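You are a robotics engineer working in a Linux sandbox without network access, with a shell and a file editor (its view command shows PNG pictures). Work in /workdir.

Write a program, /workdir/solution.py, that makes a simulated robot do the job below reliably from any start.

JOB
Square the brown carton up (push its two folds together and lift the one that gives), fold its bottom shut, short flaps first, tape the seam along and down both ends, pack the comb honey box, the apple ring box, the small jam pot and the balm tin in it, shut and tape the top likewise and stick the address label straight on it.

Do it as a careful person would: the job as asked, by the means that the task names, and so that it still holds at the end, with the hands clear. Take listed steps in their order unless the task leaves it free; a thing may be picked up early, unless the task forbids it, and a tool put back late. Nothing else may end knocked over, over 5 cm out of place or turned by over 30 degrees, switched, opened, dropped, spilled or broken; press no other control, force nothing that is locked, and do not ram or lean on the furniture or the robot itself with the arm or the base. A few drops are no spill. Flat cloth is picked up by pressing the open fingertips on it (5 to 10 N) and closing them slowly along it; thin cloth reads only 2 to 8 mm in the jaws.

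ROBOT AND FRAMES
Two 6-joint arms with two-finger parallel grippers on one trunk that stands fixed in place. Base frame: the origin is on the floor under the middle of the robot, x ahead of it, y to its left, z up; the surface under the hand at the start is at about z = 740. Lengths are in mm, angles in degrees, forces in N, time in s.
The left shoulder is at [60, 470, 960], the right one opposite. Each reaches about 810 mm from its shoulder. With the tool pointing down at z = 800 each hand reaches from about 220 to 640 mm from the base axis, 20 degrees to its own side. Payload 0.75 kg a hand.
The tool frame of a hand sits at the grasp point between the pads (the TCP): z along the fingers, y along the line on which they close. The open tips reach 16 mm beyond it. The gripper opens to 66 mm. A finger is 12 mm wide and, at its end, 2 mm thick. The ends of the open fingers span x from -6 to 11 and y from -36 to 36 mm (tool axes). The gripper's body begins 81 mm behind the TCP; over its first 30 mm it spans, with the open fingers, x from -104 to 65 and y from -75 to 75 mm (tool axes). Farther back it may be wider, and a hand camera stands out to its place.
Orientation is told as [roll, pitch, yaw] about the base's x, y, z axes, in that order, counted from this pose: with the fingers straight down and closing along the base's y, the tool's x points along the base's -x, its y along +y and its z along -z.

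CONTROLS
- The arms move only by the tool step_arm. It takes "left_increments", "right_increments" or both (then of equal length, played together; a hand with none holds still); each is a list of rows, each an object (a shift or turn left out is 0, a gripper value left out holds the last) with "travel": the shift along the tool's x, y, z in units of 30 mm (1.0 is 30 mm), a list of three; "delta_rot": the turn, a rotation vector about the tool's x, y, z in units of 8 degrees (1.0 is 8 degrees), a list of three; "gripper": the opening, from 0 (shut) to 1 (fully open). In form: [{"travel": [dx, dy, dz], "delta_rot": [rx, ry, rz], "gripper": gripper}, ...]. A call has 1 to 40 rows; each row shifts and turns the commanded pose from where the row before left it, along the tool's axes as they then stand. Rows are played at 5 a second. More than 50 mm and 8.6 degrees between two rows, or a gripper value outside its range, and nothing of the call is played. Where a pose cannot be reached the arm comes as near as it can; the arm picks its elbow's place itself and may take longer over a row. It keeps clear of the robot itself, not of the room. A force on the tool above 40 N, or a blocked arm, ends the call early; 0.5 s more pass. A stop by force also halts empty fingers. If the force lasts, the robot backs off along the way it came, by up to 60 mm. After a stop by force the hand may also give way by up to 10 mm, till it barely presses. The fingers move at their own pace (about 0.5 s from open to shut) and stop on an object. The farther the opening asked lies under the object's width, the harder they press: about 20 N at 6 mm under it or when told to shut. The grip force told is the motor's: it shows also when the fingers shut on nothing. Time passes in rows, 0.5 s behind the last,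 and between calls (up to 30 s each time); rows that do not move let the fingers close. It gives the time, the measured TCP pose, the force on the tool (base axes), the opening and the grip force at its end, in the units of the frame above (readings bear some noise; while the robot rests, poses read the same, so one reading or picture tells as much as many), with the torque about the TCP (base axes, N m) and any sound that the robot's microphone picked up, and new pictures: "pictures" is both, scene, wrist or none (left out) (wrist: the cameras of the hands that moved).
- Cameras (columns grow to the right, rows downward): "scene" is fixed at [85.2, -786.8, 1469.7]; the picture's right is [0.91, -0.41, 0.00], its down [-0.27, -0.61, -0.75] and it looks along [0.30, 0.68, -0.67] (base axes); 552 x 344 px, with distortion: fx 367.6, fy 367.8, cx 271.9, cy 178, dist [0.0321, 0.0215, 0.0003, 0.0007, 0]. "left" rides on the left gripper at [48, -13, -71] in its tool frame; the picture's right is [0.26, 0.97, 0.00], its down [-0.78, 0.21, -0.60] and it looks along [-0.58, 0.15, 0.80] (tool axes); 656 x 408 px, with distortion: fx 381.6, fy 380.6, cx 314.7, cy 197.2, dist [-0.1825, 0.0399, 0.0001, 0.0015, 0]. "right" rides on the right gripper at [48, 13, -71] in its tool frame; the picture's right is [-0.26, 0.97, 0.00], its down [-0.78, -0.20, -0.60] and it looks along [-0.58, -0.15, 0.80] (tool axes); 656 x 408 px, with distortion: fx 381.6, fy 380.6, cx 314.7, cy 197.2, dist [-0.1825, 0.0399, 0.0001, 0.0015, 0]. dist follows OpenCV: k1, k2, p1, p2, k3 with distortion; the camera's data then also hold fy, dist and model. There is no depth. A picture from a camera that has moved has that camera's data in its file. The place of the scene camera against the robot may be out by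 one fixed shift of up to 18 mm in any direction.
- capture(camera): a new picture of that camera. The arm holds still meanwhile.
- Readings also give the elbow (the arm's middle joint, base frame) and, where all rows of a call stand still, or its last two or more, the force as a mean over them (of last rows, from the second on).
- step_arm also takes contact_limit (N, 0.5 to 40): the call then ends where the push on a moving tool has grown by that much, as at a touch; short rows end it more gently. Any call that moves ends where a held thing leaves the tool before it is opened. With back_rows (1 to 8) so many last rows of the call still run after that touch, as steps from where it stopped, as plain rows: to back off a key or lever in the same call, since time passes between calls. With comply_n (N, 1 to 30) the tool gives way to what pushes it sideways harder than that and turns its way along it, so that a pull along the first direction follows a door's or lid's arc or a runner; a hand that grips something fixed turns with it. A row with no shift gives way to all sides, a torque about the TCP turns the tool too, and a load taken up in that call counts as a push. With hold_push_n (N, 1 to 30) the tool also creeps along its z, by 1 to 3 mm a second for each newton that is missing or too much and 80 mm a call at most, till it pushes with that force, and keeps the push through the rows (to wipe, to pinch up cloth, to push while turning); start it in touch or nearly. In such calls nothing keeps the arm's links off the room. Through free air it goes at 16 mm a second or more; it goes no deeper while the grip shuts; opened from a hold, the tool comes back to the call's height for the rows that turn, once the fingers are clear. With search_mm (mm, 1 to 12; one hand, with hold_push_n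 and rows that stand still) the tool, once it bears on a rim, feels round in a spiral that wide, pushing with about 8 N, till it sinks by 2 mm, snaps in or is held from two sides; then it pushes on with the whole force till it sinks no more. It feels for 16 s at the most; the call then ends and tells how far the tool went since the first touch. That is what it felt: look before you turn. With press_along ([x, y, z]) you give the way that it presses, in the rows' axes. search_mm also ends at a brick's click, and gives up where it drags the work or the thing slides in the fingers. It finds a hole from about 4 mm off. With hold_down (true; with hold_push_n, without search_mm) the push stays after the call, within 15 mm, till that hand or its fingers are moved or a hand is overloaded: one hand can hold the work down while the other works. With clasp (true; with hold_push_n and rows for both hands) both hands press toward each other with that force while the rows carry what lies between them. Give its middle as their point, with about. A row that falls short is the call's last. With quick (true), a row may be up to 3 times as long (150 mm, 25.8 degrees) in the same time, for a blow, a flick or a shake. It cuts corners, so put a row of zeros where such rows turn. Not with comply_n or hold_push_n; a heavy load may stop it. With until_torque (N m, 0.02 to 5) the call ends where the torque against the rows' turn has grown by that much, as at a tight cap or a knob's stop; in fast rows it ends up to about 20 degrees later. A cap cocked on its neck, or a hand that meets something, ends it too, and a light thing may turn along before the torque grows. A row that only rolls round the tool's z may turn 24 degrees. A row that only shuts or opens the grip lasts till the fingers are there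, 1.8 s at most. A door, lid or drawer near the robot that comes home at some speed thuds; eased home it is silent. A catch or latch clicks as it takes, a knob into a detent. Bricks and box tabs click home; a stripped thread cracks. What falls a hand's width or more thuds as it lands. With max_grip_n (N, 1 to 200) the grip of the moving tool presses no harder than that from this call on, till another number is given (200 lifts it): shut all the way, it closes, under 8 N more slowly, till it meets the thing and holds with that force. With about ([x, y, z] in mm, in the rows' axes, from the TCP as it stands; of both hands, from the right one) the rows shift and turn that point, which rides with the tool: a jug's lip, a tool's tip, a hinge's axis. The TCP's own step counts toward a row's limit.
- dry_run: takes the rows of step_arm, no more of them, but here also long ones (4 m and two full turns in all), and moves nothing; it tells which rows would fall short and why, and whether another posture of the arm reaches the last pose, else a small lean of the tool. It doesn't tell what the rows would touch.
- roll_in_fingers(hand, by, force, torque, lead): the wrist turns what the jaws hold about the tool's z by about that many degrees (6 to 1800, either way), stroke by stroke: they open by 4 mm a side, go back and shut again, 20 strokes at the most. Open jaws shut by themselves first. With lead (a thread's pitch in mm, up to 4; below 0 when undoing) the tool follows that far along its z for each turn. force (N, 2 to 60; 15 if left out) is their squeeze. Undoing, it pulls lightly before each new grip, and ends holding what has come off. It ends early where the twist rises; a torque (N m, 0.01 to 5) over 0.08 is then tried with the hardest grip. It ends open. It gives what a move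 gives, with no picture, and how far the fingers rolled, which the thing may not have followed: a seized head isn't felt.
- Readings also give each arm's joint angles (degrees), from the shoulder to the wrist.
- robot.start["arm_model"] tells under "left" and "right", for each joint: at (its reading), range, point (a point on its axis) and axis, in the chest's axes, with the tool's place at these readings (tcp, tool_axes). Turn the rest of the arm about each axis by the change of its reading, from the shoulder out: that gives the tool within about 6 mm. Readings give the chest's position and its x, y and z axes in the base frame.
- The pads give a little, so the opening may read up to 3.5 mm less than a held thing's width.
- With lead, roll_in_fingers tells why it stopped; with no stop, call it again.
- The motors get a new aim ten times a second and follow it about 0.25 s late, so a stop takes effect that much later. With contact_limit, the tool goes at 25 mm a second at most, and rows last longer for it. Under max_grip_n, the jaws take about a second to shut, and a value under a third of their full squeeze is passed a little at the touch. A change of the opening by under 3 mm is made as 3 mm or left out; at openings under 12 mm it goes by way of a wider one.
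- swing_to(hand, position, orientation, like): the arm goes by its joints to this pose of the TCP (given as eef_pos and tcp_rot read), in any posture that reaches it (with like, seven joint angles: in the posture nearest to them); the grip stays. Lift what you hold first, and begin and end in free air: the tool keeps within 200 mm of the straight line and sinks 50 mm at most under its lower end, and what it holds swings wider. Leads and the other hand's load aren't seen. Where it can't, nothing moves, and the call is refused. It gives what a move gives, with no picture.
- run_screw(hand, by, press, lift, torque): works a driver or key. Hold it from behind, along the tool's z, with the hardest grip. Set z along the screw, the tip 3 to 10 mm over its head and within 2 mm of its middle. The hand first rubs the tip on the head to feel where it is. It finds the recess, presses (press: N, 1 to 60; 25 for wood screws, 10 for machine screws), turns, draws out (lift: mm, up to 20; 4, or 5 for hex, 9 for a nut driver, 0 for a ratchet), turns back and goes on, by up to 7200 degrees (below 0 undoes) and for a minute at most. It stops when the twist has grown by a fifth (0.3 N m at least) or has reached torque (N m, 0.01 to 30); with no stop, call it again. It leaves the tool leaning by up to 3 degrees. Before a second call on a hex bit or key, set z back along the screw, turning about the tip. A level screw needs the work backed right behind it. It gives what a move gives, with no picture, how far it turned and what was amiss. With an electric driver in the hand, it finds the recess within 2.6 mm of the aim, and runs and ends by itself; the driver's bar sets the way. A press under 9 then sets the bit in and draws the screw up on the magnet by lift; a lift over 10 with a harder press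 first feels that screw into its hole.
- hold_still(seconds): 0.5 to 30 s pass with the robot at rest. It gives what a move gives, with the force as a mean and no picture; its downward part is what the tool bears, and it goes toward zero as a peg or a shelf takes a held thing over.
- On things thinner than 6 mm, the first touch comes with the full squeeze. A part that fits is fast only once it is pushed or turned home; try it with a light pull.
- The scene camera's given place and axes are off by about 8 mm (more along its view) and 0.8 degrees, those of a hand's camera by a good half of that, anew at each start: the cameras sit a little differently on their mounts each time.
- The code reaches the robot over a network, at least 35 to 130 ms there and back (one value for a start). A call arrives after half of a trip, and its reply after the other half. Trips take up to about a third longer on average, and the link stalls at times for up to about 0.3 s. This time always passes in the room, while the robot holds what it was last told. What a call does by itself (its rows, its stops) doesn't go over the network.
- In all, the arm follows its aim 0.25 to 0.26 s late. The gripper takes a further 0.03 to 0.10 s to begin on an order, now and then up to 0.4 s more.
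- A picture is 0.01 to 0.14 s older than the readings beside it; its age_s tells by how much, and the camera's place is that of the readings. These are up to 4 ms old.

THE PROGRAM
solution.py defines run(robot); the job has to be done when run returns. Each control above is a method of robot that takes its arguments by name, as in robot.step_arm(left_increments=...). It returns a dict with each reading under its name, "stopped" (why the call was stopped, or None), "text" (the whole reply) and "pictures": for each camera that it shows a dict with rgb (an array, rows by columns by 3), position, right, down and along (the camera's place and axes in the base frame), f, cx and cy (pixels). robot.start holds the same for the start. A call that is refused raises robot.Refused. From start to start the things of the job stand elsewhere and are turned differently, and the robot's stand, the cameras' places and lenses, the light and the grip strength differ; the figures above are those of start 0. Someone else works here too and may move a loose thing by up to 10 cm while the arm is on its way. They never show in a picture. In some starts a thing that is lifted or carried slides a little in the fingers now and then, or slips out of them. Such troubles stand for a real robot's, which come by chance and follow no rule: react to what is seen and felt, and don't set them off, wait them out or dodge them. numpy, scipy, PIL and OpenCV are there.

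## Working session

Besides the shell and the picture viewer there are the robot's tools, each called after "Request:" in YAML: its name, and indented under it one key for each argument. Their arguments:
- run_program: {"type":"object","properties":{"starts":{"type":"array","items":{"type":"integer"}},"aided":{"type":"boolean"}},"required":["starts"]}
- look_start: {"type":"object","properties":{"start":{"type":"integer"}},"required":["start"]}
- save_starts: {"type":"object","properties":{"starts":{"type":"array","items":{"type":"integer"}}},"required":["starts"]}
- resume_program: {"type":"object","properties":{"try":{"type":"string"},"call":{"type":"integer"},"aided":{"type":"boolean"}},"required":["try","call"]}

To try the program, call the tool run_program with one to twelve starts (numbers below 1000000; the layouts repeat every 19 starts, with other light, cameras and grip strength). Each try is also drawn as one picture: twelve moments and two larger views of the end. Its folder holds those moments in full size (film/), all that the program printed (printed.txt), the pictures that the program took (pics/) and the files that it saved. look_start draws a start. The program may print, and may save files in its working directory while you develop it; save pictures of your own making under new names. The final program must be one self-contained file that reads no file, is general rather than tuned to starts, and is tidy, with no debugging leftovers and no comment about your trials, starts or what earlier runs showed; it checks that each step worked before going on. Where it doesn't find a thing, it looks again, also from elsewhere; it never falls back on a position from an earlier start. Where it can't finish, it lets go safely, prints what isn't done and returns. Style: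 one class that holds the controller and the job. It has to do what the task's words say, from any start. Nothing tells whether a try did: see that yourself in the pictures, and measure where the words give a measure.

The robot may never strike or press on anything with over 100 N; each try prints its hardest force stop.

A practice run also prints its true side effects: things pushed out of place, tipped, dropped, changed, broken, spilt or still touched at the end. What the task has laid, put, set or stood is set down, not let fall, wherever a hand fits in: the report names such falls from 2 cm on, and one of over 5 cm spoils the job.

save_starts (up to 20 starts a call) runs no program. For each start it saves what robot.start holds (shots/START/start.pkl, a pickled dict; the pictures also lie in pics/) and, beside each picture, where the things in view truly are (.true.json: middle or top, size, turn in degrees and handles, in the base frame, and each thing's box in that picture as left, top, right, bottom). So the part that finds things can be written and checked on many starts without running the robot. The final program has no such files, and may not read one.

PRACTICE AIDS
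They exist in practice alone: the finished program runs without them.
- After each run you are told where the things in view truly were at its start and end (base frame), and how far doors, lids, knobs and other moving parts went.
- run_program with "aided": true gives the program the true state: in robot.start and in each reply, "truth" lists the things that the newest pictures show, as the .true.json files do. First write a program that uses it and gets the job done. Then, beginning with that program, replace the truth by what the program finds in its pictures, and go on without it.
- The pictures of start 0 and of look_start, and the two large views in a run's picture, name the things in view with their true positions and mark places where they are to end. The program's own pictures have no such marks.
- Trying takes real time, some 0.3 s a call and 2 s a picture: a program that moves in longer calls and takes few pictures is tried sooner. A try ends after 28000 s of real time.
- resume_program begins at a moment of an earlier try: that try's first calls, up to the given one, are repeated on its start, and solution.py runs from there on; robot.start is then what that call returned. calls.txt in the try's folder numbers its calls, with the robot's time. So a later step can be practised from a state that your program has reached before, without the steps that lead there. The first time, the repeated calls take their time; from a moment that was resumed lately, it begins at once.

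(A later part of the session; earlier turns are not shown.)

Request:
run_program:
  starts: [133,134,135,136,137,138,139,140,141,142,143,144]

```text
start 133: the program ran to its end; ended at 1319 s after 472 calls; force stops 0; side effects: none; picture: runs/078_start133/film.png
truly, at the start (base frame, mm): brown carton middle [358.0, -195.0, 742.0], turned -90.0 degrees; comb honey box middle [294.0, -3.0, 755.0], turned -97.0 degrees; brown carton inside top [313.0, -195.0, 828.0], turned -90.0 degrees; apple ring box middle [444.0, 189.0, 758.0], turned 153.0 degrees; small jam pot middle [253.0, 130.0, 759.0], turned -90.0 degrees; balm tin middle [337.0, 169.0, 753.0], turned -168.0 degrees; address label middle [503.0, 50.0, 815.0], turned -90.0 degrees; brown carton left wall middle [358.0, -160.0, 749.0], turned to 2.0 degrees (shut 90.0, open 0.0); brown carton back wall middle [358.0, -365.0, 752.0], turned to 178.0 degrees (shut 90.0, open 0.0); brown carton front top flap middle [452.0, -195.0, 742.0], turned to 0.0 degrees (shut 90.0, open 0.0); brown carton left top flap middle [448.0, -160.0, 749.0], turned to 0.0 degrees (shut 90.0, open 0.0); brown carton back top flap middle [452.0, -365.0, 752.0], turned to 0.0 degrees (shut 90.0, open 0.0); brown carton front bottom flap middle [264.0, -195.0, 742.0], turned to 0.0 degrees (shut 90.0, open 0.0); brown carton left bottom flap middle [268.0, -160.0, 749.0], turned to 0.0 degrees (shut 90.0, open 0.0); brown carton back bottom flap middle [264.0, -365.0, 752.0], turned to 0.0 degrees (shut 90.0, open 0.0); label feeder middle [529.0, 50.0, 777.0], turned -90.0 degrees
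truly, at the end (base frame, mm): brown carton middle [459.0, -172.0, 792.0], turned -72.0 degrees; address label middle [418.0, -187.0, 845.0], turned -162.0 degrees; brown carton right top flap middle [401.0, -275.0, 839.0], turned to 90.0 degrees (shut 90.0, open 0.0); brown carton back top flap middle [335.0, -214.0, 843.0], turned to 90.2 degrees (shut 90.0, open 0.0); brown carton front top flap middle [418.0, -186.0, 843.0], turned to 90.2 degrees (shut 90.0, open 0.0); brown carton right wall middle [415.0, -316.0, 792.0], turned to 89.5 degrees (shut 90.0, open 0.0); brown carton back wall middle [294.0, -228.0, 792.0], turned to 90.5 degrees (shut 90.0, open 0.0); brown carton left top flap middle [352.0, -125.0, 839.0], turned to 90.0 degrees (shut 90.0, open 0.0); label feeder middle [529.0, 50.0, 777.0], turned -90.0 degrees; brown carton left wall middle [338.0, -84.0, 792.0], turned to 89.5 degrees (shut 90.0, open 0.0); red tape gun middle [399.0, -626.0, 769.0], turned 9.0 degrees
truly, parts that move: brown carton left wall turns from 90 (shut) to 0 (open) degrees: 2 at the start, 2 to 135 on the way, 89.5 at the end; brown carton back wall turns from 90 (shut) to 0 (open) degrees: 178 at the start, 45 to 178 on the way, 90.5 at the end; brown carton front top flap turns from 90 (shut) to 0 (open) degrees: 0 at the start, -3.5 to 90.3 on the way, 90.2 at the end; brown carton left top flap turns from 90 (shut) to 0 (open) degrees: 0 at the start, 0 to 94.7 on the way, 90 at the end; brown carton back top flap turns from 90 (shut) to 0 (open) degrees: 0 at the start, -0.6 to 90.3 on the way, 90.2 at the end; brown carton front bottom flap turns from 90 (shut) to 0 (open) degrees: 0 at the start, -0.8 to 90.3 on the way, 90 at the end; brown carton left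 bottom flap turns from 90 (shut) to 0 (open) degrees: 0 at the start, 0 to 100.9 on the way, 89.7 at the end; brown carton back bottom flap turns from 90 (shut) to 0 (open) degrees: 0 at the start, -2.6 to 90.3 on the way, 90 at the end

start 134: the program ran to its end; ended at 1244 s after 441 calls; force stops 0; side effects: none; picture: runs/078_start134/film.png
truly, at the start (base frame, mm): brown carton middle [384.0, -203.0, 742.0], turned -56.0 degrees; comb honey box middle [293.0, 64.0, 755.0], turned -79.0 degrees; brown carton inside top [347.0, -228.0, 828.0], turned -56.0 degrees; apple ring box middle [407.0, 52.0, 758.0], turned -104.0 degrees; small jam pot middle [423.0, 242.0, 759.0], turned 70.0 degrees; balm tin middle [315.0, 192.0, 753.0], turned 165.0 degrees; address label middle [541.0, 137.0, 815.0], turned -61.0 degrees; brown carton back wall middle [479.0, -344.0, 752.0], turned to 178.0 degrees (shut 90.0, open 0.0); brown carton back bottom flap middle [401.0, -396.0, 752.0], turned to 0.0 degrees (shut 90.0, open 0.0); brown carton back top flap middle [557.0, -291.0, 752.0], turned to 0.0 degrees (shut 90.0, open 0.0); brown carton front bottom flap middle [306.0, -256.0, 742.0], turned to 0.0 degrees (shut 90.0, open 0.0); brown carton left wall middle [364.0, -174.0, 749.0], turned to 2.0 degrees (shut 90.0, open 0.0); brown carton front top flap middle [461.0, -151.0, 742.0], turned to 0.0 degrees (shut 90.0, open 0.0); brown carton left bottom flap middle [290.0, -225.0, 749.0], turned to 0.0 degrees (shut 90.0, open 0.0); brown carton left top flap middle [438.0, -124.0, 749.0], turned to 0.0 degrees (shut 90.0, open 0.0); label feeder middle [564.0, 150.0, 777.0], turned -61.0 degrees
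truly, at the end (base frame, mm): brown carton middle [446.0, -171.0, 792.0], turned -69.0 degrees; address label middle [406.0, -185.0, 845.0], turned -160.0 degrees; brown carton right top flap middle [394.0, -276.0, 839.0], turned to 89.9 degrees (shut 90.0, open 0.0); brown carton back top flap middle [324.0, -218.0, 843.0], turned to 90.2 degrees (shut 90.0, open 0.0); brown carton front top flap middle [406.0, -187.0, 843.0], turned to 90.2 degrees (shut 90.0, open 0.0); brown carton right wall middle [409.0, -316.0, 792.0], turned to 90.1 degrees (shut 90.0, open 0.0); brown carton back wall middle [284.0, -234.0, 792.0], turned to 89.9 degrees (shut 90.0, open 0.0); brown carton left top flap middle [336.0, -129.0, 839.0], turned to 89.9 degrees (shut 90.0, open 0.0); label feeder middle [564.0, 150.0, 777.0], turned -61.0 degrees; brown carton left wall middle [321.0, -89.0, 792.0], turned to 90.1 degrees (shut 90.0, open 0.0); red tape gun middle [492.0, -577.0, 769.0], turned 8.0 degrees
truly, parts that move: brown carton back wall turns from 90 (shut) to 0 (open) degrees: 178 at the start, 45 to 178 on the way, 89.9 at the end; brown carton back bottom flap turns from 90 (shut) to 0 (open) degrees: 0 at the start, -2.2 to 90.3 on the way, 90 at the end; brown carton back top flap turns from 90 (shut) to 0 (open) degrees: 0 at the start, 0 to 90.3 on the way, 90.2 at the end; brown carton front bottom flap turns from 90 (shut) to 0 (open) degrees: 0 at the start, -1.4 to 90.3 on the way, 90 at the end; brown carton left wall turns from 90 (shut) to 0 (open) degrees: 2 at the start, 2 to 135 on the way, 90.1 at the end; brown carton front top flap turns from 90 (shut) to 0 (open) degrees: 0 at the start, -3.4 to 90.3 on the way, 90.2 at the end; brown carton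 left bottom flap turns from 90 (shut) to 0 (open) degrees: 0 at the start, -0.1 to 95.8 on the way, 89.7 at the end; brown carton left top flap turns from 90 (shut) to 0 (open) degrees: 0 at the start, 0 to 98.2 on the way, 89.9 at the end

start 135: the program ran to its end; ended at 1312 s after 455 calls; force stops 0; side effects: none; picture: runs/078_start135/film.png
truly, at the start (base frame, mm): brown carton middle [347.0, -190.0, 742.0], turned -105.0 degrees; comb honey box middle [372.0, 44.0, 755.0], turned -25.0 degrees; brown carton inside top [304.0, -179.0, 828.0], turned -105.0 degrees; apple ring box middle [443.0, 258.0, 758.0], turned 139.0 degrees; small jam pot middle [284.0, 171.0, 759.0], turned -126.0 degrees; balm tin middle [526.0, -35.0, 753.0], turned -96.0 degrees; address label middle [503.0, 100.0, 815.0], turned -90.0 degrees; brown carton left bottom flap middle [269.0, -134.0, 749.0], turned to 0.0 degrees (shut 90.0, open 0.0); brown carton left wall middle [356.0, -157.0, 749.0], turned to 2.0 degrees (shut 90.0, open 0.0); brown carton front bottom flap middle [256.0, -167.0, 742.0], turned to 0.0 degrees (shut 90.0, open 0.0); brown carton left top flap middle [443.0, -179.0, 749.0], turned to 0.0 degrees (shut 90.0, open 0.0); brown carton front top flap middle [438.0, -214.0, 742.0], turned to 0.0 degrees (shut 90.0, open 0.0); brown carton back bottom flap middle [214.0, -331.0, 752.0], turned to 0.0 degrees (shut 90.0, open 0.0); brown carton back wall middle [304.0, -355.0, 752.0], turned to 178.0 degrees (shut 90.0, open 0.0); label feeder middle [529.0, 100.0, 777.0], turned -90.0 degrees; brown carton back top flap middle [395.0, -379.0, 752.0], turned to 0.0 degrees (shut 90.0, open 0.0)
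truly, at the end (base frame, mm): brown carton middle [440.0, -167.0, 792.0], turned -73.0 degrees; address label middle [399.0, -183.0, 845.0], turned -164.0 degrees; brown carton right top flap middle [380.0, -271.0, 839.0], turned to 89.8 degrees (shut 90.0, open 0.0); brown carton back top flap middle [317.0, -212.0, 843.0], turned to 90.1 degrees (shut 90.0, open 0.0); brown carton front top flap middle [399.0, -180.0, 843.0], turned to 90.1 degrees (shut 90.0, open 0.0); brown carton right wall middle [394.0, -312.0, 792.0], turned to 87.7 degrees (shut 90.0, open 0.0); brown carton back wall middle [276.0, -225.0, 792.0], turned to 92.3 degrees (shut 90.0, open 0.0); brown carton left top flap middle [336.0, -120.0, 839.0], turned to 89.8 degrees (shut 90.0, open 0.0); label feeder middle [529.0, 100.0, 777.0], turned -90.0 degrees; brown carton left wall middle [322.0, -79.0, 792.0], turned to 87.7 degrees (shut 90.0, open 0.0); red tape gun middle [380.0, -593.0, 769.0], turned 0.0 degrees; leaflet middle [690.0, -326.0, 873.0], turned -94.0 degrees
truly, parts that move: brown carton left bottom flap turns from 90 (shut) to 0 (open) degrees: 0 at the start, 0 to 100.6 on the way, 89.7 at the end; brown carton left wall turns from 90 (shut) to 0 (open) degrees: 2 at the start, 2 to 135 on the way, 87.7 at the end; brown carton front bottom flap turns from 90 (shut) to 0 (open) degrees: 0 at the start, 0 to 90.3 on the way, 90 at the end; brown carton left top flap turns from 90 (shut) to 0 (open) degrees: 0 at the start, 0 to 91.9 on the way, 89.8 at the end; brown carton front top flap turns from 90 (shut) to 0 (open) degrees: 0 at the start, -2.4 to 90.2 on the way, 90.1 at the end; brown carton back bottom flap turns from 90 (shut) to 0 (open) degrees: 0 at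 the start, -2.8 to 90.3 on the way, 90 at the end; brown carton back wall turns from 90 (shut) to 0 (open) degrees: 178 at the start, 45 to 178 on the way, 92.3 at the end; brown carton back top flap turns from 90 (shut) to 0 (open) degrees: 0 at the start, -1.3 to 90.3 on the way, 90.1 at the end

start 136: the program ran to its end; ended at 1365 s after 474 calls; force stops 1, the hardest at 40 N; side effects: none; picture: runs/078_start136/film.png
truly, at the start (base frame, mm): brown carton middle [294.0, -265.0, 742.0], turned -94.0 degrees; comb honey box middle [256.0, -34.0, 755.0], turned -109.0 degrees; brown carton inside top [249.0, -262.0, 828.0], turned -94.0 degrees; apple ring box middle [384.0, 16.0, 758.0], turned -5.0 degrees; small jam pot middle [450.0, 107.0, 759.0], turned -10.0 degrees; balm tin middle [256.0, 122.0, 753.0], turned -121.0 degrees; address label middle [530.0, 12.0, 815.0], turned -90.0 degrees; brown carton back top flap middle [375.0, -441.0, 752.0], turned to 0.0 degrees (shut 90.0, open 0.0); brown carton back wall middle [282.0, -434.0, 752.0], turned to 178.0 degrees (shut 90.0, open 0.0); brown carton back bottom flap middle [188.0, -428.0, 752.0], turned to 0.0 degrees (shut 90.0, open 0.0); brown carton front top flap middle [388.0, -272.0, 742.0], turned to 0.0 degrees (shut 90.0, open 0.0); brown carton left top flap middle [386.0, -236.0, 749.0], turned to 0.0 degrees (shut 90.0, open 0.0); brown carton left wall middle [296.0, -230.0, 749.0], turned to 2.0 degrees (shut 90.0, open 0.0); label feeder middle [556.0, 12.0, 777.0], turned -90.0 degrees; brown carton front bottom flap middle [200.0, -258.0, 742.0], turned to 0.0 degrees (shut 90.0, open 0.0); brown carton left bottom flap middle [207.0, -223.0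, 749.0], turned to 0.0 degrees (shut 90.0, open 0.0)
truly, at the end (base frame, mm): brown carton middle [451.0, -166.0, 792.0], turned -70.0 degrees; address label middle [412.0, -179.0, 845.0], turned -162.0 degrees; brown carton right top flap middle [397.0, -271.0, 839.0], turned to 89.9 degrees (shut 90.0, open 0.0); brown carton back top flap middle [329.0, -213.0, 843.0], turned to 90.2 degrees (shut 90.0, open 0.0); brown carton front top flap middle [411.0, -181.0, 843.0], turned to 90.2 degrees (shut 90.0, open 0.0); brown carton right wall middle [413.0, -311.0, 792.0], turned to 89.5 degrees (shut 90.0, open 0.0); brown carton left top flap middle [343.0, -123.0, 839.0], turned to 89.9 degrees (shut 90.0, open 0.0); brown carton back wall middle [289.0, -228.0, 792.0], turned to 90.5 degrees (shut 90.0, open 0.0); brown carton left wall middle [328.0, -83.0, 792.0], turned to 89.5 degrees (shut 90.0, open 0.0); leaflet middle [686.0, -302.0, 873.0], turned -96.0 degrees; label feeder middle [556.0, 12.0, 777.0], turned -90.0 degrees
truly, parts that move: brown carton back top flap turns from 90 (shut) to 0 (open) degrees: 0 at the start, 0 to 90.3 on the way, 90.2 at the end; brown carton back wall turns from 90 (shut) to 0 (open) degrees: 178 at the start, 45 to 178 on the way, 90.5 at the end; brown carton back bottom flap turns from 90 (shut) to 0 (open) degrees: 0 at the start, -6 to 90.3 on the way, 90 at the end; brown carton front top flap turns from 90 (shut) to 0 (open) degrees: 0 at the start, -2.4 to 90.3 on the way, 90.2 at the end; brown carton left top flap turns from 90 (shut) to 0 (open) degrees: 0 at the start, 0 to 93.1 on the way, 89.9 at the end; brown carton left wall turns from 90 (shut) to 0 (open) degrees: 2 at the start, 2 to 135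 on the way, 89.5 at the end; brown carton front bottom flap turns from 90 (shut) to 0 (open) degrees: 0 at the start, -0.4 to 90.3 on the way, 90 at the end; brown carton left bottom flap turns from 90 (shut) to 0 (open) degrees: 0 at the start, 0 to 93.6 on the way, 89.7 at the end

start 137: the program ran to its end; ended at 1366 s after 497 calls; force stops 1, the hardest at 40 N; side effects: none; picture: runs/078_start137/film.png
truly, at the start (base frame, mm): brown carton middle [353.0, -30.0, 742.0], turned -80.0 degrees; comb honey box middle [284.0, 190.0, 755.0], turned -106.0 degrees; brown carton inside top [309.0, -38.0, 828.0], turned -80.0 degrees; apple ring box middle [388.0, 170.0, 758.0], turned -43.0 degrees; small jam pot middle [535.0, 312.0, 759.0], turned 150.0 degrees; balm tin middle [410.0, 352.0, 753.0], turned -178.0 degrees; address label middle [568.0, 189.0, 815.0], turned -88.0 degrees; brown carton left bottom flap middle [259.0, -12.0, 749.0], turned to 0.0 degrees (shut 90.0, open 0.0); brown carton front bottom flap middle [261.0, -47.0, 742.0], turned to 0.0 degrees (shut 90.0, open 0.0); brown carton left wall middle [347.0, 4.0, 749.0], turned to 2.0 degrees (shut 90.0, open 0.0); brown carton back bottom flap middle [291.0, -214.0, 752.0], turned to 0.0 degrees (shut 90.0, open 0.0); brown carton back wall middle [383.0, -198.0, 752.0], turned to 178.0 degrees (shut 90.0, open 0.0); brown carton left top flap middle [436.0, 20.0, 749.0], turned to 0.0 degrees (shut 90.0, open 0.0); brown carton front top flap middle [446.0, -14.0, 742.0], turned to 0.0 degrees (shut 90.0, open 0.0); brown carton right bottom flap middle [301.0, -248.0, 745.0], turned to -0.0 degrees (shut 90.0, open 0.0); brown carton right wall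 middle [390.0, -232.0, 745.0], turned to 2.0 degrees (shut 90.0, open 0.0)
truly, at the end (base frame, mm): brown carton middle [455.0, -156.0, 792.0], turned -65.0 degrees; address label middle [418.0, -173.0, 845.0], turned -155.0 degrees; brown carton right top flap middle [409.0, -265.0, 839.0], turned to 89.9 degrees (shut 90.0, open 0.0); brown carton back top flap middle [337.0, -213.0, 843.0], turned to 90.2 degrees (shut 90.0, open 0.0); brown carton front top flap middle [416.0, -174.0, 843.0], turned to 90.2 degrees (shut 90.0, open 0.0); brown carton right wall middle [427.0, -304.0, 792.0], turned to 89.2 degrees (shut 90.0, open 0.0); brown carton back wall middle [298.0, -230.0, 792.0], turned to 90.8 degrees (shut 90.0, open 0.0); red tape gun middle [429.0, -436.0, 769.0], turned 15.0 degrees; brown carton left top flap middle [344.0, -122.0, 839.0], turned to 89.9 degrees (shut 90.0, open 0.0); label feeder middle [594.0, 190.0, 777.0], turned -88.0 degrees; brown carton left wall middle [325.0, -83.0, 792.0], turned to 89.2 degrees (shut 90.0, open 0.0)
truly, parts that move: brown carton left bottom flap turns from 90 (shut) to 0 (open) degrees: 0 at the start, 0 to 97.6 on the way, 89.7 at the end; brown carton front bottom flap turns from 90 (shut) to 0 (open) degrees: 0 at the start, -1.5 to 90.3 on the way, 90 at the end; brown carton left wall turns from 90 (shut) to 0 (open) degrees: 2 at the start, 2 to 132.6 on the way, 89.2 at the end; brown carton back bottom flap turns from 90 (shut) to 0 (open) degrees: 0 at the start, -2.2 to 90.3 on the way, 90 at the end; brown carton back wall turns from 90 (shut) to 0 (open) degrees: 178 at the start, 47.4 to 178 on the way, 90.8 at the end; brown carton left top flap turns from 90 (shut) to 0 (open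) degrees: 0 at the start, 0 to 96 on the way, 89.9 at the end; brown carton front top flap turns from 90 (shut) to 0 (open) degrees: 0 at the start, -3 to 90.3 on the way, 90.2 at the end; brown carton right bottom flap turns from 90 (shut) to 0 (open) degrees: -0 at the start, -0 to 96.1 on the way, 89.7 at the end

start 138: the program ran to its end; ended at 1247 s after 444 calls; force stops 0; side effects: none; picture: runs/078_start138/film.png
truly, at the start (base frame, mm): brown carton middle [358.0, -145.0, 742.0], turned -90.0 degrees; comb honey box middle [253.0, 70.0, 755.0], turned -87.0 degrees; brown carton inside top [313.0, -145.0, 828.0], turned -90.0 degrees; apple ring box middle [380.0, 79.0, 758.0], turned 174.0 degrees; small jam pot middle [292.0, 238.0, 759.0], turned 8.0 degrees; balm tin middle [435.0, 207.0, 753.0], turned -171.0 degrees; address label middle [503.0, 100.0, 815.0], turned -90.0 degrees; label feeder middle [529.0, 100.0, 777.0], turned -90.0 degrees; brown carton back top flap middle [452.0, -315.0, 752.0], turned to 0.0 degrees (shut 90.0, open 0.0); brown carton back wall middle [358.0, -315.0, 752.0], turned to 178.0 degrees (shut 90.0, open 0.0); brown carton front top flap middle [452.0, -145.0, 742.0], turned to 0.0 degrees (shut 90.0, open 0.0); brown carton left top flap middle [448.0, -110.0, 749.0], turned to 0.0 degrees (shut 90.0, open 0.0); brown carton left wall middle [358.0, -110.0, 749.0], turned to 2.0 degrees (shut 90.0, open 0.0); brown carton back bottom flap middle [264.0, -315.0, 752.0], turned to 0.0 degrees (shut 90.0, open 0.0); brown carton front bottom flap middle [264.0, -145.0, 742.0], turned to 0.0 degrees (shut 90.0, open 0.0); brown carton left bottom flap middle [268.0, -110.0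, 749.0], turned to 0.0 degrees (shut 90.0, open 0.0)
truly, at the end (base frame, mm): brown carton middle [447.0, -167.0, 792.0], turned -72.0 degrees; address label middle [405.0, -185.0, 845.0], turned -162.0 degrees; brown carton right top flap middle [389.0, -273.0, 839.0], turned to 89.9 degrees (shut 90.0, open 0.0); brown carton back top flap middle [325.0, -215.0, 843.0], turned to 90.1 degrees (shut 90.0, open 0.0); brown carton front top flap middle [406.0, -181.0, 843.0], turned to 90.2 degrees (shut 90.0, open 0.0); brown carton right wall middle [404.0, -313.0, 792.0], turned to 87.7 degrees (shut 90.0, open 0.0); brown carton back wall middle [284.0, -228.0, 792.0], turned to 92.3 degrees (shut 90.0, open 0.0); brown carton left top flap middle [342.0, -123.0, 839.0], turned to 89.9 degrees (shut 90.0, open 0.0); label feeder middle [529.0, 100.0, 777.0], turned -90.0 degrees; brown carton left wall middle [327.0, -82.0, 792.0], turned to 87.7 degrees (shut 90.0, open 0.0); red tape gun middle [401.0, -579.0, 769.0], turned 9.0 degrees
truly, parts that move: brown carton back top flap turns from 90 (shut) to 0 (open) degrees: 0 at the start, 0 to 90.3 on the way, 90.1 at the end; brown carton back wall turns from 90 (shut) to 0 (open) degrees: 178 at the start, 45.7 to 178 on the way, 92.3 at the end; brown carton front top flap turns from 90 (shut) to 0 (open) degrees: 0 at the start, -3.4 to 90.2 on the way, 90.2 at the end; brown carton left top flap turns from 90 (shut) to 0 (open) degrees: 0 at the start, 0 to 92.3 on the way, 89.9 at the end; brown carton left wall turns from 90 (shut) to 0 (open) degrees: 2 at the start, 2 to 134.3 on the way, 87.7 at the end; brown carton back bottom flap turns from 90 (shut) to 0 (open) degrees: 0 at the start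, -2.3 to 90.3 on the way, 90 at the end; brown carton front bottom flap turns from 90 (shut) to 0 (open) degrees: 0 at the start, 0 to 90.3 on the way, 90 at the end; brown carton left bottom flap turns from 90 (shut) to 0 (open) degrees: 0 at the start, 0 to 95.5 on the way, 89.7 at the end

start 139: the program ran to its end; ended at 1474 s after 523 calls; force stops 0; side effects: none; picture: runs/078_start139/film.png
truly, at the start (base frame, mm): brown carton middle [360.0, -194.0, 742.0], turned -96.0 degrees; comb honey box middle [378.0, 58.0, 755.0], turned -106.0 degrees; brown carton inside top [315.0, -189.0, 828.0], turned -96.0 degrees; apple ring box middle [258.0, 269.0, 758.0], turned 93.0 degrees; small jam pot middle [231.0, -19.0, 759.0], turned -93.0 degrees; balm tin middle [225.0, 62.0, 753.0], turned 27.0 degrees; address label middle [506.0, 46.0, 815.0], turned -61.0 degrees; brown carton left wall middle [364.0, -159.0, 749.0], turned to 2.0 degrees (shut 90.0, open 0.0); brown carton left bottom flap middle [274.0, -149.0, 749.0], turned to 0.0 degrees (shut 90.0, open 0.0); brown carton front bottom flap middle [266.0, -184.0, 742.0], turned to 0.0 degrees (shut 90.0, open 0.0); brown carton left top flap middle [453.0, -169.0, 749.0], turned to 0.0 degrees (shut 90.0, open 0.0); brown carton front top flap middle [453.0, -204.0, 742.0], turned to 0.0 degrees (shut 90.0, open 0.0); brown carton back wall middle [342.0, -363.0, 752.0], turned to 178.0 degrees (shut 90.0, open 0.0); brown carton back bottom flap middle [248.0, -353.0, 752.0], turned to 0.0 degrees (shut 90.0, open 0.0); brown carton back top flap middle [435.0, -373.0, 752.0], turned to 0.0 degrees (shut 90.0, open 0.0); brown carton right wall middle [338.0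, -398.0, 745.0], turned to 2.0 degrees (shut 90.0, open 0.0)
truly, at the end (base frame, mm): brown carton middle [453.0, -167.0, 792.0], turned -68.0 degrees; address label middle [411.0, -179.0, 845.0], turned -161.0 degrees; brown carton right top flap middle [401.0, -275.0, 839.0], turned to 89.9 degrees (shut 90.0, open 0.0); brown carton back top flap middle [333.0, -219.0, 843.0], turned to 90.2 degrees (shut 90.0, open 0.0); brown carton front top flap middle [413.0, -183.0, 843.0], turned to 90.2 degrees (shut 90.0, open 0.0); brown carton right wall middle [418.0, -314.0, 792.0], turned to 88.4 degrees (shut 90.0, open 0.0); brown carton back wall middle [293.0, -235.0, 792.0], turned to 91.6 degrees (shut 90.0, open 0.0); brown carton left top flap middle [345.0, -128.0, 839.0], turned to 89.9 degrees (shut 90.0, open 0.0); label feeder middle [529.0, 58.0, 777.0], turned -61.0 degrees; brown carton left wall middle [328.0, -88.0, 792.0], turned to 88.4 degrees (shut 90.0, open 0.0); leaflet middle [682.0, -309.0, 873.0], turned -93.0 degrees
truly, parts that move: brown carton left wall turns from 90 (shut) to 0 (open) degrees: 2 at the start, 2 to 134.6 on the way, 88.4 at the end; brown carton left bottom flap turns from 90 (shut) to 0 (open) degrees: 0 at the start, 0 to 93.9 on the way, 89.7 at the end; brown carton front bottom flap turns from 90 (shut) to 0 (open) degrees: 0 at the start, -1.5 to 90.3 on the way, 90 at the end; brown carton left top flap turns from 90 (shut) to 0 (open) degrees: 0 at the start, 0 to 91.2 on the way, 89.9 at the end; brown carton front top flap turns from 90 (shut) to 0 (open) degrees: 0 at the start, -3.4 to 90.3 on the way, 90.2 at the end; brown carton back wall turns from 90 (shut) to 0 (open) degrees: 178 at the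 start, 45.4 to 178 on the way, 91.6 at the end; brown carton back bottom flap turns from 90 (shut) to 0 (open) degrees: 0 at the start, -5 to 90.3 on the way, 90 at the end; brown carton back top flap turns from 90 (shut) to 0 (open) degrees: 0 at the start, -1.5 to 90.3 on the way, 90.2 at the end
The tape may not reach down both ends.

start 140: the program ran to its end; ended at 1342 s after 480 calls; force stops 0; side effects: none; picture: runs/078_start140/film.png
truly, at the start (base frame, mm): brown carton middle [470.0, -139.0, 742.0], turned -98.0 degrees; comb honey box middle [339.0, 100.0, 755.0], turned -120.0 degrees; brown carton inside top [425.0, -133.0, 828.0], turned -98.0 degrees; apple ring box middle [471.0, 123.0, 758.0], turned 76.0 degrees; small jam pot middle [416.0, 277.0, 759.0], turned 4.0 degrees; balm tin middle [597.0, 286.0, 753.0], turned -86.0 degrees; address label middle [659.0, 148.0, 815.0], turned -121.0 degrees; brown carton left bottom flap middle [385.0, -92.0, 749.0], turned to 0.0 degrees (shut 90.0, open 0.0); brown carton front bottom flap middle [377.0, -127.0, 742.0], turned to 0.0 degrees (shut 90.0, open 0.0); brown carton back bottom flap middle [354.0, -295.0, 752.0], turned to 0.0 degrees (shut 90.0, open 0.0); brown carton left wall middle [474.0, -104.0, 749.0], turned to 2.0 degrees (shut 90.0, open 0.0); brown carton back wall middle [447.0, -308.0, 752.0], turned to 178.0 degrees (shut 90.0, open 0.0); label feeder middle [681.0, 134.0, 777.0], turned -121.0 degrees; brown carton left top flap middle [563.0, -116.0, 749.0], turned to 0.0 degrees (shut 90.0, open 0.0); brown carton front top flap middle [563.0, -152.0, 742.0], turned to 0.0 degrees (shut 90.0, open 0.0); brown carton back top flap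 middle [540.0, -320.0, 752.0], turned to 0.0 degrees (shut 90.0, open 0.0)
truly, at the end (base frame, mm): brown carton middle [451.0, -170.0, 792.0], turned -69.0 degrees; address label middle [411.0, -182.0, 845.0], turned -159.0 degrees; brown carton right top flap middle [399.0, -275.0, 839.0], turned to 89.9 degrees (shut 90.0, open 0.0); brown carton back top flap middle [330.0, -218.0, 843.0], turned to 90.2 degrees (shut 90.0, open 0.0); brown carton front top flap middle [411.0, -186.0, 843.0], turned to 90.2 degrees (shut 90.0, open 0.0); brown carton right wall middle [415.0, -315.0, 792.0], turned to 89.9 degrees (shut 90.0, open 0.0); brown carton back wall middle [289.0, -234.0, 792.0], turned to 90.1 degrees (shut 90.0, open 0.0); brown carton left top flap middle [341.0, -129.0, 839.0], turned to 89.9 degrees (shut 90.0, open 0.0); brown carton left wall middle [325.0, -89.0, 792.0], turned to 89.9 degrees (shut 90.0, open 0.0); red tape gun middle [530.0, -514.0, 769.0], turned 0.0 degrees
truly, parts that move: brown carton left bottom flap turns from 90 (shut) to 0 (open) degrees: 0 at the start, 0 to 93.3 on the way, 89.7 at the end; brown carton front bottom flap turns from 90 (shut) to 0 (open) degrees: 0 at the start, 0 to 90.3 on the way, 90 at the end; brown carton back bottom flap turns from 90 (shut) to 0 (open) degrees: 0 at the start, -2.2 to 90.3 on the way, 90 at the end; brown carton left wall turns from 90 (shut) to 0 (open) degrees: 2 at the start, 2 to 132.2 on the way, 89.9 at the end; brown carton back wall turns from 90 (shut) to 0 (open) degrees: 178 at the start, 47.8 to 178 on the way, 90.1 at the end; brown carton left top flap turns from 90 (shut) to 0 (open) degrees: 0 at the start, 0 to 92.9 on the way, 89.9 at the end;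 brown carton front top flap turns from 90 (shut) to 0 (open) degrees: 0 at the start, -2.8 to 90.3 on the way, 90.2 at the end; brown carton back top flap turns from 90 (shut) to 0 (open) degrees: 0 at the start, -3.2 to 90.3 on the way, 90.2 at the end

start 141: the program ran to its end; ended at 1727 s after 615 calls; force stops 0; side effects: none; picture: runs/078_start141/film.png
truly, at the start (base frame, mm): brown carton middle [375.0, -170.0, 742.0], turned -70.0 degrees; comb honey box middle [359.0, 90.0, 755.0], turned -89.0 degrees; brown carton inside top [333.0, -185.0, 828.0], turned -70.0 degrees; apple ring box middle [442.0, 56.0, 758.0], turned -71.0 degrees; small jam pot middle [336.0, 205.0, 759.0], turned 107.0 degrees; balm tin middle [434.0, 209.0, 753.0], turned 89.0 degrees; address label middle [570.0, 88.0, 815.0], turned -68.0 degrees; brown carton left wall middle [363.0, -137.0, 749.0], turned to 2.0 degrees (shut 90.0, open 0.0); brown carton back wall middle [432.0, -330.0, 752.0], turned to 178.0 degrees (shut 90.0, open 0.0); brown carton front top flap middle [463.0, -138.0, 742.0], turned to 0.0 degrees (shut 90.0, open 0.0); brown carton left top flap middle [448.0, -107.0, 749.0], turned to 0.0 degrees (shut 90.0, open 0.0); brown carton back top flap middle [520.0, -298.0, 752.0], turned to 0.0 degrees (shut 90.0, open 0.0); brown carton front bottom flap middle [287.0, -201.0, 742.0], turned to 0.0 degrees (shut 90.0, open 0.0); brown carton left bottom flap middle [278.0, -167.0, 749.0], turned to 0.0 degrees (shut 90.0, open 0.0); brown carton back bottom flap middle [343.0, -361.0, 752.0], turned to 0.0 degrees (shut 90.0, open 0.0); label feeder middle [594.0, 98.0, 777.0], turned -68.0 degrees
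truly, at the end (base frame, mm): brown carton middle [469.0, -189.0, 792.0], turned -70.0 degrees; address label middle [426.0, -202.0, 845.0], turned -162.0 degrees; brown carton right top flap middle [414.0, -292.0, 839.0], turned to 89.9 degrees (shut 90.0, open 0.0); brown carton back top flap middle [346.0, -232.0, 843.0], turned to 90.2 degrees (shut 90.0, open 0.0); brown carton front top flap middle [429.0, -203.0, 843.0], turned to 90.2 degrees (shut 90.0, open 0.0); brown carton right wall middle [428.0, -332.0, 792.0], turned to 90.0 degrees (shut 90.0, open 0.0); brown carton left top flap middle [361.0, -143.0, 839.0], turned to 89.9 degrees (shut 90.0, open 0.0); brown carton back wall middle [306.0, -246.0, 792.0], turned to 90.0 degrees (shut 90.0, open 0.0); red tape gun middle [521.0, -504.0, 769.0], turned 5.0 degrees; brown carton left wall middle [347.0, -103.0, 792.0], turned to 90.0 degrees (shut 90.0, open 0.0); label feeder middle [594.0, 98.0, 777.0], turned -68.0 degrees
truly, parts that move: brown carton left wall turns from 90 (shut) to 0 (open) degrees: 2 at the start, 2 to 135 on the way, 90 at the end; brown carton back wall turns from 90 (shut) to 0 (open) degrees: 178 at the start, 45 to 178 on the way, 90 at the end; brown carton front top flap turns from 90 (shut) to 0 (open) degrees: 0 at the start, -2.6 to 90.3 on the way, 90.2 at the end; brown carton left top flap turns from 90 (shut) to 0 (open) degrees: 0 at the start, 0 to 92.2 on the way, 89.9 at the end; brown carton back top flap turns from 90 (shut) to 0 (open) degrees: 0 at the start, -0.4 to 90.3 on the way, 90.2 at the end; brown carton front bottom flap turns from 90 (shut) to 0 (open) degrees: 0 at the start, -1.5 to 90.3 on the way, 90 at the end; brown carton left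 bottom flap turns from 90 (shut) to 0 (open) degrees: 0 at the start, 0 to 97.7 on the way, 89.7 at the end; brown carton back bottom flap turns from 90 (shut) to 0 (open) degrees: 0 at the start, -2.2 to 90.3 on the way, 90 at the end
The tape may not reach down both ends.

start 142: the program ran to its end; ended at 1124 s after 404 calls; force stops 1, the hardest at 40 N; side effects: none; picture: runs/078_start142/film.png
truly, at the start (base frame, mm): brown carton middle [358.0, -145.0, 742.0], turned -90.0 degrees; comb honey box middle [360.0, 163.0, 755.0], turned 179.0 degrees; brown carton inside top [313.0, -145.0, 828.0], turned -90.0 degrees; apple ring box middle [274.0, 66.0, 758.0], turned -8.0 degrees; small jam pot middle [397.0, 267.0, 759.0], turned 163.0 degrees; balm tin middle [474.0, 223.0, 753.0], turned 88.0 degrees; address label middle [503.0, 100.0, 815.0], turned -90.0 degrees; label feeder middle [529.0, 100.0, 777.0], turned -90.0 degrees; brown carton left wall middle [358.0, -110.0, 749.0], turned to 2.0 degrees (shut 90.0, open 0.0); brown carton left bottom flap middle [268.0, -110.0, 749.0], turned to 0.0 degrees (shut 90.0, open 0.0); brown carton front bottom flap middle [264.0, -145.0, 742.0], turned to 0.0 degrees (shut 90.0, open 0.0); brown carton left top flap middle [448.0, -110.0, 749.0], turned to 0.0 degrees (shut 90.0, open 0.0); brown carton front top flap middle [452.0, -145.0, 742.0], turned to 0.0 degrees (shut 90.0, open 0.0); brown carton back wall middle [358.0, -315.0, 752.0], turned to 178.0 degrees (shut 90.0, open 0.0); brown carton back bottom flap middle [264.0, -315.0, 752.0], turned to 0.0 degrees (shut 90.0, open 0.0); brown carton back top flap middle [452.0, -315.0, 752.0], turned to 0.0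 degrees (shut 90.0, open 0.0)
truly, at the end (base frame, mm): brown carton middle [456.0, -165.0, 792.0], turned -69.0 degrees; address label middle [417.0, -179.0, 845.0], turned -159.0 degrees; brown carton right top flap middle [403.0, -271.0, 839.0], turned to 89.9 degrees (shut 90.0, open 0.0); brown carton back top flap middle [335.0, -214.0, 843.0], turned to 90.2 degrees (shut 90.0, open 0.0); brown carton front top flap middle [415.0, -181.0, 843.0], turned to 90.2 degrees (shut 90.0, open 0.0); brown carton right wall middle [419.0, -311.0, 792.0], turned to 89.3 degrees (shut 90.0, open 0.0); brown carton back wall middle [294.0, -230.0, 792.0], turned to 90.7 degrees (shut 90.0, open 0.0); brown carton left top flap middle [347.0, -124.0, 839.0], turned to 89.9 degrees (shut 90.0, open 0.0); label feeder middle [529.0, 100.0, 777.0], turned -90.0 degrees; brown carton left wall middle [331.0, -84.0, 792.0], turned to 89.3 degrees (shut 90.0, open 0.0); red tape gun middle [403.0, -581.0, 769.0], turned 9.0 degrees
truly, parts that move: brown carton left wall turns from 90 (shut) to 0 (open) degrees: 2 at the start, 2 to 135 on the way, 89.3 at the end; brown carton left bottom flap turns from 90 (shut) to 0 (open) degrees: 0 at the start, -0.1 to 96.4 on the way, 89.7 at the end; brown carton front bottom flap turns from 90 (shut) to 0 (open) degrees: 0 at the start, -1.5 to 90.3 on the way, 90.1 at the end; brown carton left top flap turns from 90 (shut) to 0 (open) degrees: 0 at the start, 0 to 91 on the way, 89.9 at the end; brown carton front top flap turns from 90 (shut) to 0 (open) degrees: 0 at the start, -3.4 to 90.3 on the way, 90.2 at the end; brown carton back wall turns from 90 (shut) to 0 (open) degrees: 178 at the start, 45 to 178 on the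 way, 90.7 at the end; brown carton back bottom flap turns from 90 (shut) to 0 (open) degrees: 0 at the start, -2.2 to 90.3 on the way, 90 at the end; brown carton back top flap turns from 90 (shut) to 0 (open) degrees: 0 at the start, -0.4 to 90.3 on the way, 90.2 at the end

start 143: the program ran to its end; ended at 1464 s after 506 calls; force stops 0; side effects: none; picture: runs/078_start143/film.png
truly, at the start (base frame, mm): brown carton middle [446.0, -108.0, 742.0], turned -95.0 degrees; comb honey box middle [247.0, 149.0, 755.0], turned -67.0 degrees; brown carton inside top [401.0, -104.0, 828.0], turned -95.0 degrees; apple ring box middle [388.0, 98.0, 758.0], turned -163.0 degrees; small jam pot middle [265.0, 49.0, 759.0], turned 26.0 degrees; balm tin middle [372.0, 335.0, 753.0], turned 168.0 degrees; address label middle [523.0, 155.0, 815.0], turned -78.0 degrees; brown carton front bottom flap middle [352.0, -99.0, 742.0], turned to 0.0 degrees (shut 90.0, open 0.0); brown carton left bottom flap middle [359.0, -64.0, 749.0], turned to 0.0 degrees (shut 90.0, open 0.0); brown carton left wall middle [449.0, -73.0, 749.0], turned to 2.0 degrees (shut 90.0, open 0.0); brown carton back bottom flap middle [336.0, -268.0, 752.0], turned to 0.0 degrees (shut 90.0, open 0.0); brown carton back wall middle [429.0, -277.0, 752.0], turned to 178.0 degrees (shut 90.0, open 0.0); brown carton right bottom flap middle [336.0, -304.0, 745.0], turned to -0.0 degrees (shut 90.0, open 0.0); brown carton left top flap middle [538.0, -82.0, 749.0], turned to 0.0 degrees (shut 90.0, open 0.0); brown carton front top flap middle [539.0, -117.0, 742.0], turned to 0.0 degrees (shut 90.0, open 0.0); brown carton back top flap middle [523.0, -286.0, 752.0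], turned to 0.0 degrees (shut 90.0, open 0.0)
truly, at the end (base frame, mm): brown carton middle [465.0, -180.0, 792.0], turned -71.0 degrees; address label middle [425.0, -194.0, 845.0], turned -162.0 degrees; brown carton right top flap middle [408.0, -284.0, 839.0], turned to 89.9 degrees (shut 90.0, open 0.0); brown carton back top flap middle [343.0, -225.0, 843.0], turned to 90.2 degrees (shut 90.0, open 0.0); brown carton front top flap middle [424.0, -194.0, 843.0], turned to 90.2 degrees (shut 90.0, open 0.0); brown carton right wall middle [423.0, -325.0, 792.0], turned to 88.7 degrees (shut 90.0, open 0.0); brown carton left top flap middle [359.0, -135.0, 839.0], turned to 89.9 degrees (shut 90.0, open 0.0); brown carton back wall middle [302.0, -239.0, 792.0], turned to 91.3 degrees (shut 90.0, open 0.0); red tape gun middle [378.0, -497.0, 769.0], turned 5.0 degrees; label feeder middle [548.0, 161.0, 777.0], turned -78.0 degrees; brown carton left wall middle [344.0, -94.0, 792.0], turned to 88.7 degrees (shut 90.0, open 0.0); leaflet middle [688.0, -232.0, 873.0], turned -92.0 degrees
truly, parts that move: brown carton front bottom flap turns from 90 (shut) to 0 (open) degrees: 0 at the start, -1.5 to 90.3 on the way, 90 at the end; brown carton left bottom flap turns from 90 (shut) to 0 (open) degrees: 0 at the start, 0 to 96.1 on the way, 89.7 at the end; brown carton left wall turns from 90 (shut) to 0 (open) degrees: 2 at the start, 2 to 132.7 on the way, 88.7 at the end; brown carton back bottom flap turns from 90 (shut) to 0 (open) degrees: 0 at the start, -2.2 to 90.3 on the way, 90 at the end; brown carton back wall turns from 90 (shut) to 0 (open) degrees: 178 at the start, 47.3 to 178 on the way, 91.3 at the end; brown carton right bottom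 flap turns from 90 (shut) to 0 (open) degrees: -0 at the start, -0 to 96.6 on the way, 89.7 at the end; brown carton left top flap turns from 90 (shut) to 0 (open) degrees: 0 at the start, 0 to 94.4 on the way, 89.9 at the end; brown carton front top flap turns from 90 (shut) to 0 (open) degrees: 0 at the start, -3.4 to 90.3 on the way, 90.2 at the end

start 144: the program ran to its end; ended at 1245 s after 435 calls; force stops 1, the hardest at 40 N; side effects: none; picture: runs/078_start144/film.png
truly, at the start (base frame, mm): brown carton middle [331.0, -119.0, 742.0], turned -93.0 degrees; comb honey box middle [267.0, 84.0, 755.0], turned -123.0 degrees; brown carton inside top [287.0, -116.0, 828.0], turned -93.0 degrees; apple ring box middle [427.0, 95.0, 758.0], turned -17.0 degrees; small jam pot middle [333.0, 320.0, 759.0], turned 168.0 degrees; balm tin middle [305.0, 187.0, 753.0], turned 92.0 degrees; address label middle [467.0, 247.0, 815.0], turned -83.0 degrees; brown carton left wall middle [333.0, -84.0, 749.0], turned to 2.0 degrees (shut 90.0, open 0.0); brown carton left top flap middle [423.0, -89.0, 749.0], turned to 0.0 degrees (shut 90.0, open 0.0); brown carton left bottom flap middle [243.0, -79.0, 749.0], turned to 0.0 degrees (shut 90.0, open 0.0); brown carton front top flap middle [425.0, -124.0, 742.0], turned to 0.0 degrees (shut 90.0, open 0.0); label feeder middle [493.0, 250.0, 777.0], turned -83.0 degrees; brown carton front bottom flap middle [238.0, -114.0, 742.0], turned to 0.0 degrees (shut 90.0, open 0.0); brown carton back wall middle [322.0, -289.0, 752.0], turned to 178.0 degrees (shut 90.0, open 0.0); brown carton back top flap middle [416.0, -294.0, 752.0], turned to 0.0 degrees (shut 90.0, open 0.0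); brown carton back bottom flap middle [228.0, -283.0, 752.0], turned to 0.0 degrees (shut 90.0, open 0.0)
truly, at the end (base frame, mm): brown carton middle [462.0, -180.0, 792.0], turned -69.0 degrees; address label middle [422.0, -193.0, 845.0], turned -160.0 degrees; brown carton right top flap middle [410.0, -285.0, 839.0], turned to 89.9 degrees (shut 90.0, open 0.0); brown carton back top flap middle [341.0, -228.0, 843.0], turned to 90.2 degrees (shut 90.0, open 0.0); brown carton front top flap middle [422.0, -195.0, 843.0], turned to 90.2 degrees (shut 90.0, open 0.0); brown carton right wall middle [425.0, -326.0, 792.0], turned to 89.2 degrees (shut 90.0, open 0.0); brown carton left top flap middle [354.0, -138.0, 839.0], turned to 89.9 degrees (shut 90.0, open 0.0); brown carton back wall middle [301.0, -244.0, 792.0], turned to 90.8 degrees (shut 90.0, open 0.0); label feeder middle [492.0, 249.0, 777.0], turned -83.0 degrees; red tape gun middle [390.0, -514.0, 769.0], turned -6.0 degrees; brown carton left wall middle [338.0, -98.0, 792.0], turned to 89.2 degrees (shut 90.0, open 0.0)
truly, parts that move: brown carton left wall turns from 90 (shut) to 0 (open) degrees: 2 at the start, 2 to 135 on the way, 89.2 at the end; brown carton left top flap turns from 90 (shut) to 0 (open) degrees: 0 at the start, 0 to 91.3 on the way, 89.9 at the end; brown carton left bottom flap turns from 90 (shut) to 0 (open) degrees: 0 at the start, 0 to 94.1 on the way, 89.7 at the end; brown carton front top flap turns from 90 (shut) to 0 (open) degrees: 0 at the start, -3.9 to 90.3 on the way, 90.2 at the end; brown carton front bottom flap turns from 90 (shut) to 0 (open) degrees: 0 at the start, -1.3 to 90.3 on the way, 90.1 at the end; brown carton back wall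 turns from 90 (shut) to 0 (open) degrees: 178 at the start, 45 to 178 on the way, 90.8 at the end; brown carton back top flap turns from 90 (shut) to 0 (open) degrees: 0 at the start, -0.3 to 90.3 on the way, 90.2 at the end; brown carton back bottom flap turns from 90 (shut) to 0 (open) degrees: 0 at the start, -2.2 to 90.3 on the way, 90 at the end
```

```bash
cd /workdir/runs; ls 078_start139 078_start139/film; head -5 078_start139/calls.txt | cut -c1-300; for k in 133 134 135 136 137 138 139 140 141 142 143 144; do echo == $k; grep -n -i "stopped\|thud" 078_start$k/calls.txt | cut -c1-260 | head -8; done
```

```text
078_start139:
calls.txt
film
film.png
pics
printed.txt
solution.py

078_start139/film:
00_0s.png
01_76s.png
02_131s.png
03_233s.png
04_334s.png
05_477s.png
06_605s.png
07_753s.png
08_885s.png
09_1107s.png
10_1309s.png
11_1474s.png
1 0.8 s swing_to
2 1.6 s swing_to
3 3.9 s step_arm
4 6.5 s step_arm
5 11.8 s step_arm
== 133
== 134
== 135
== 136
== 137
== 138
== 139
== 140
== 141
== 142
== 143
== 144
```

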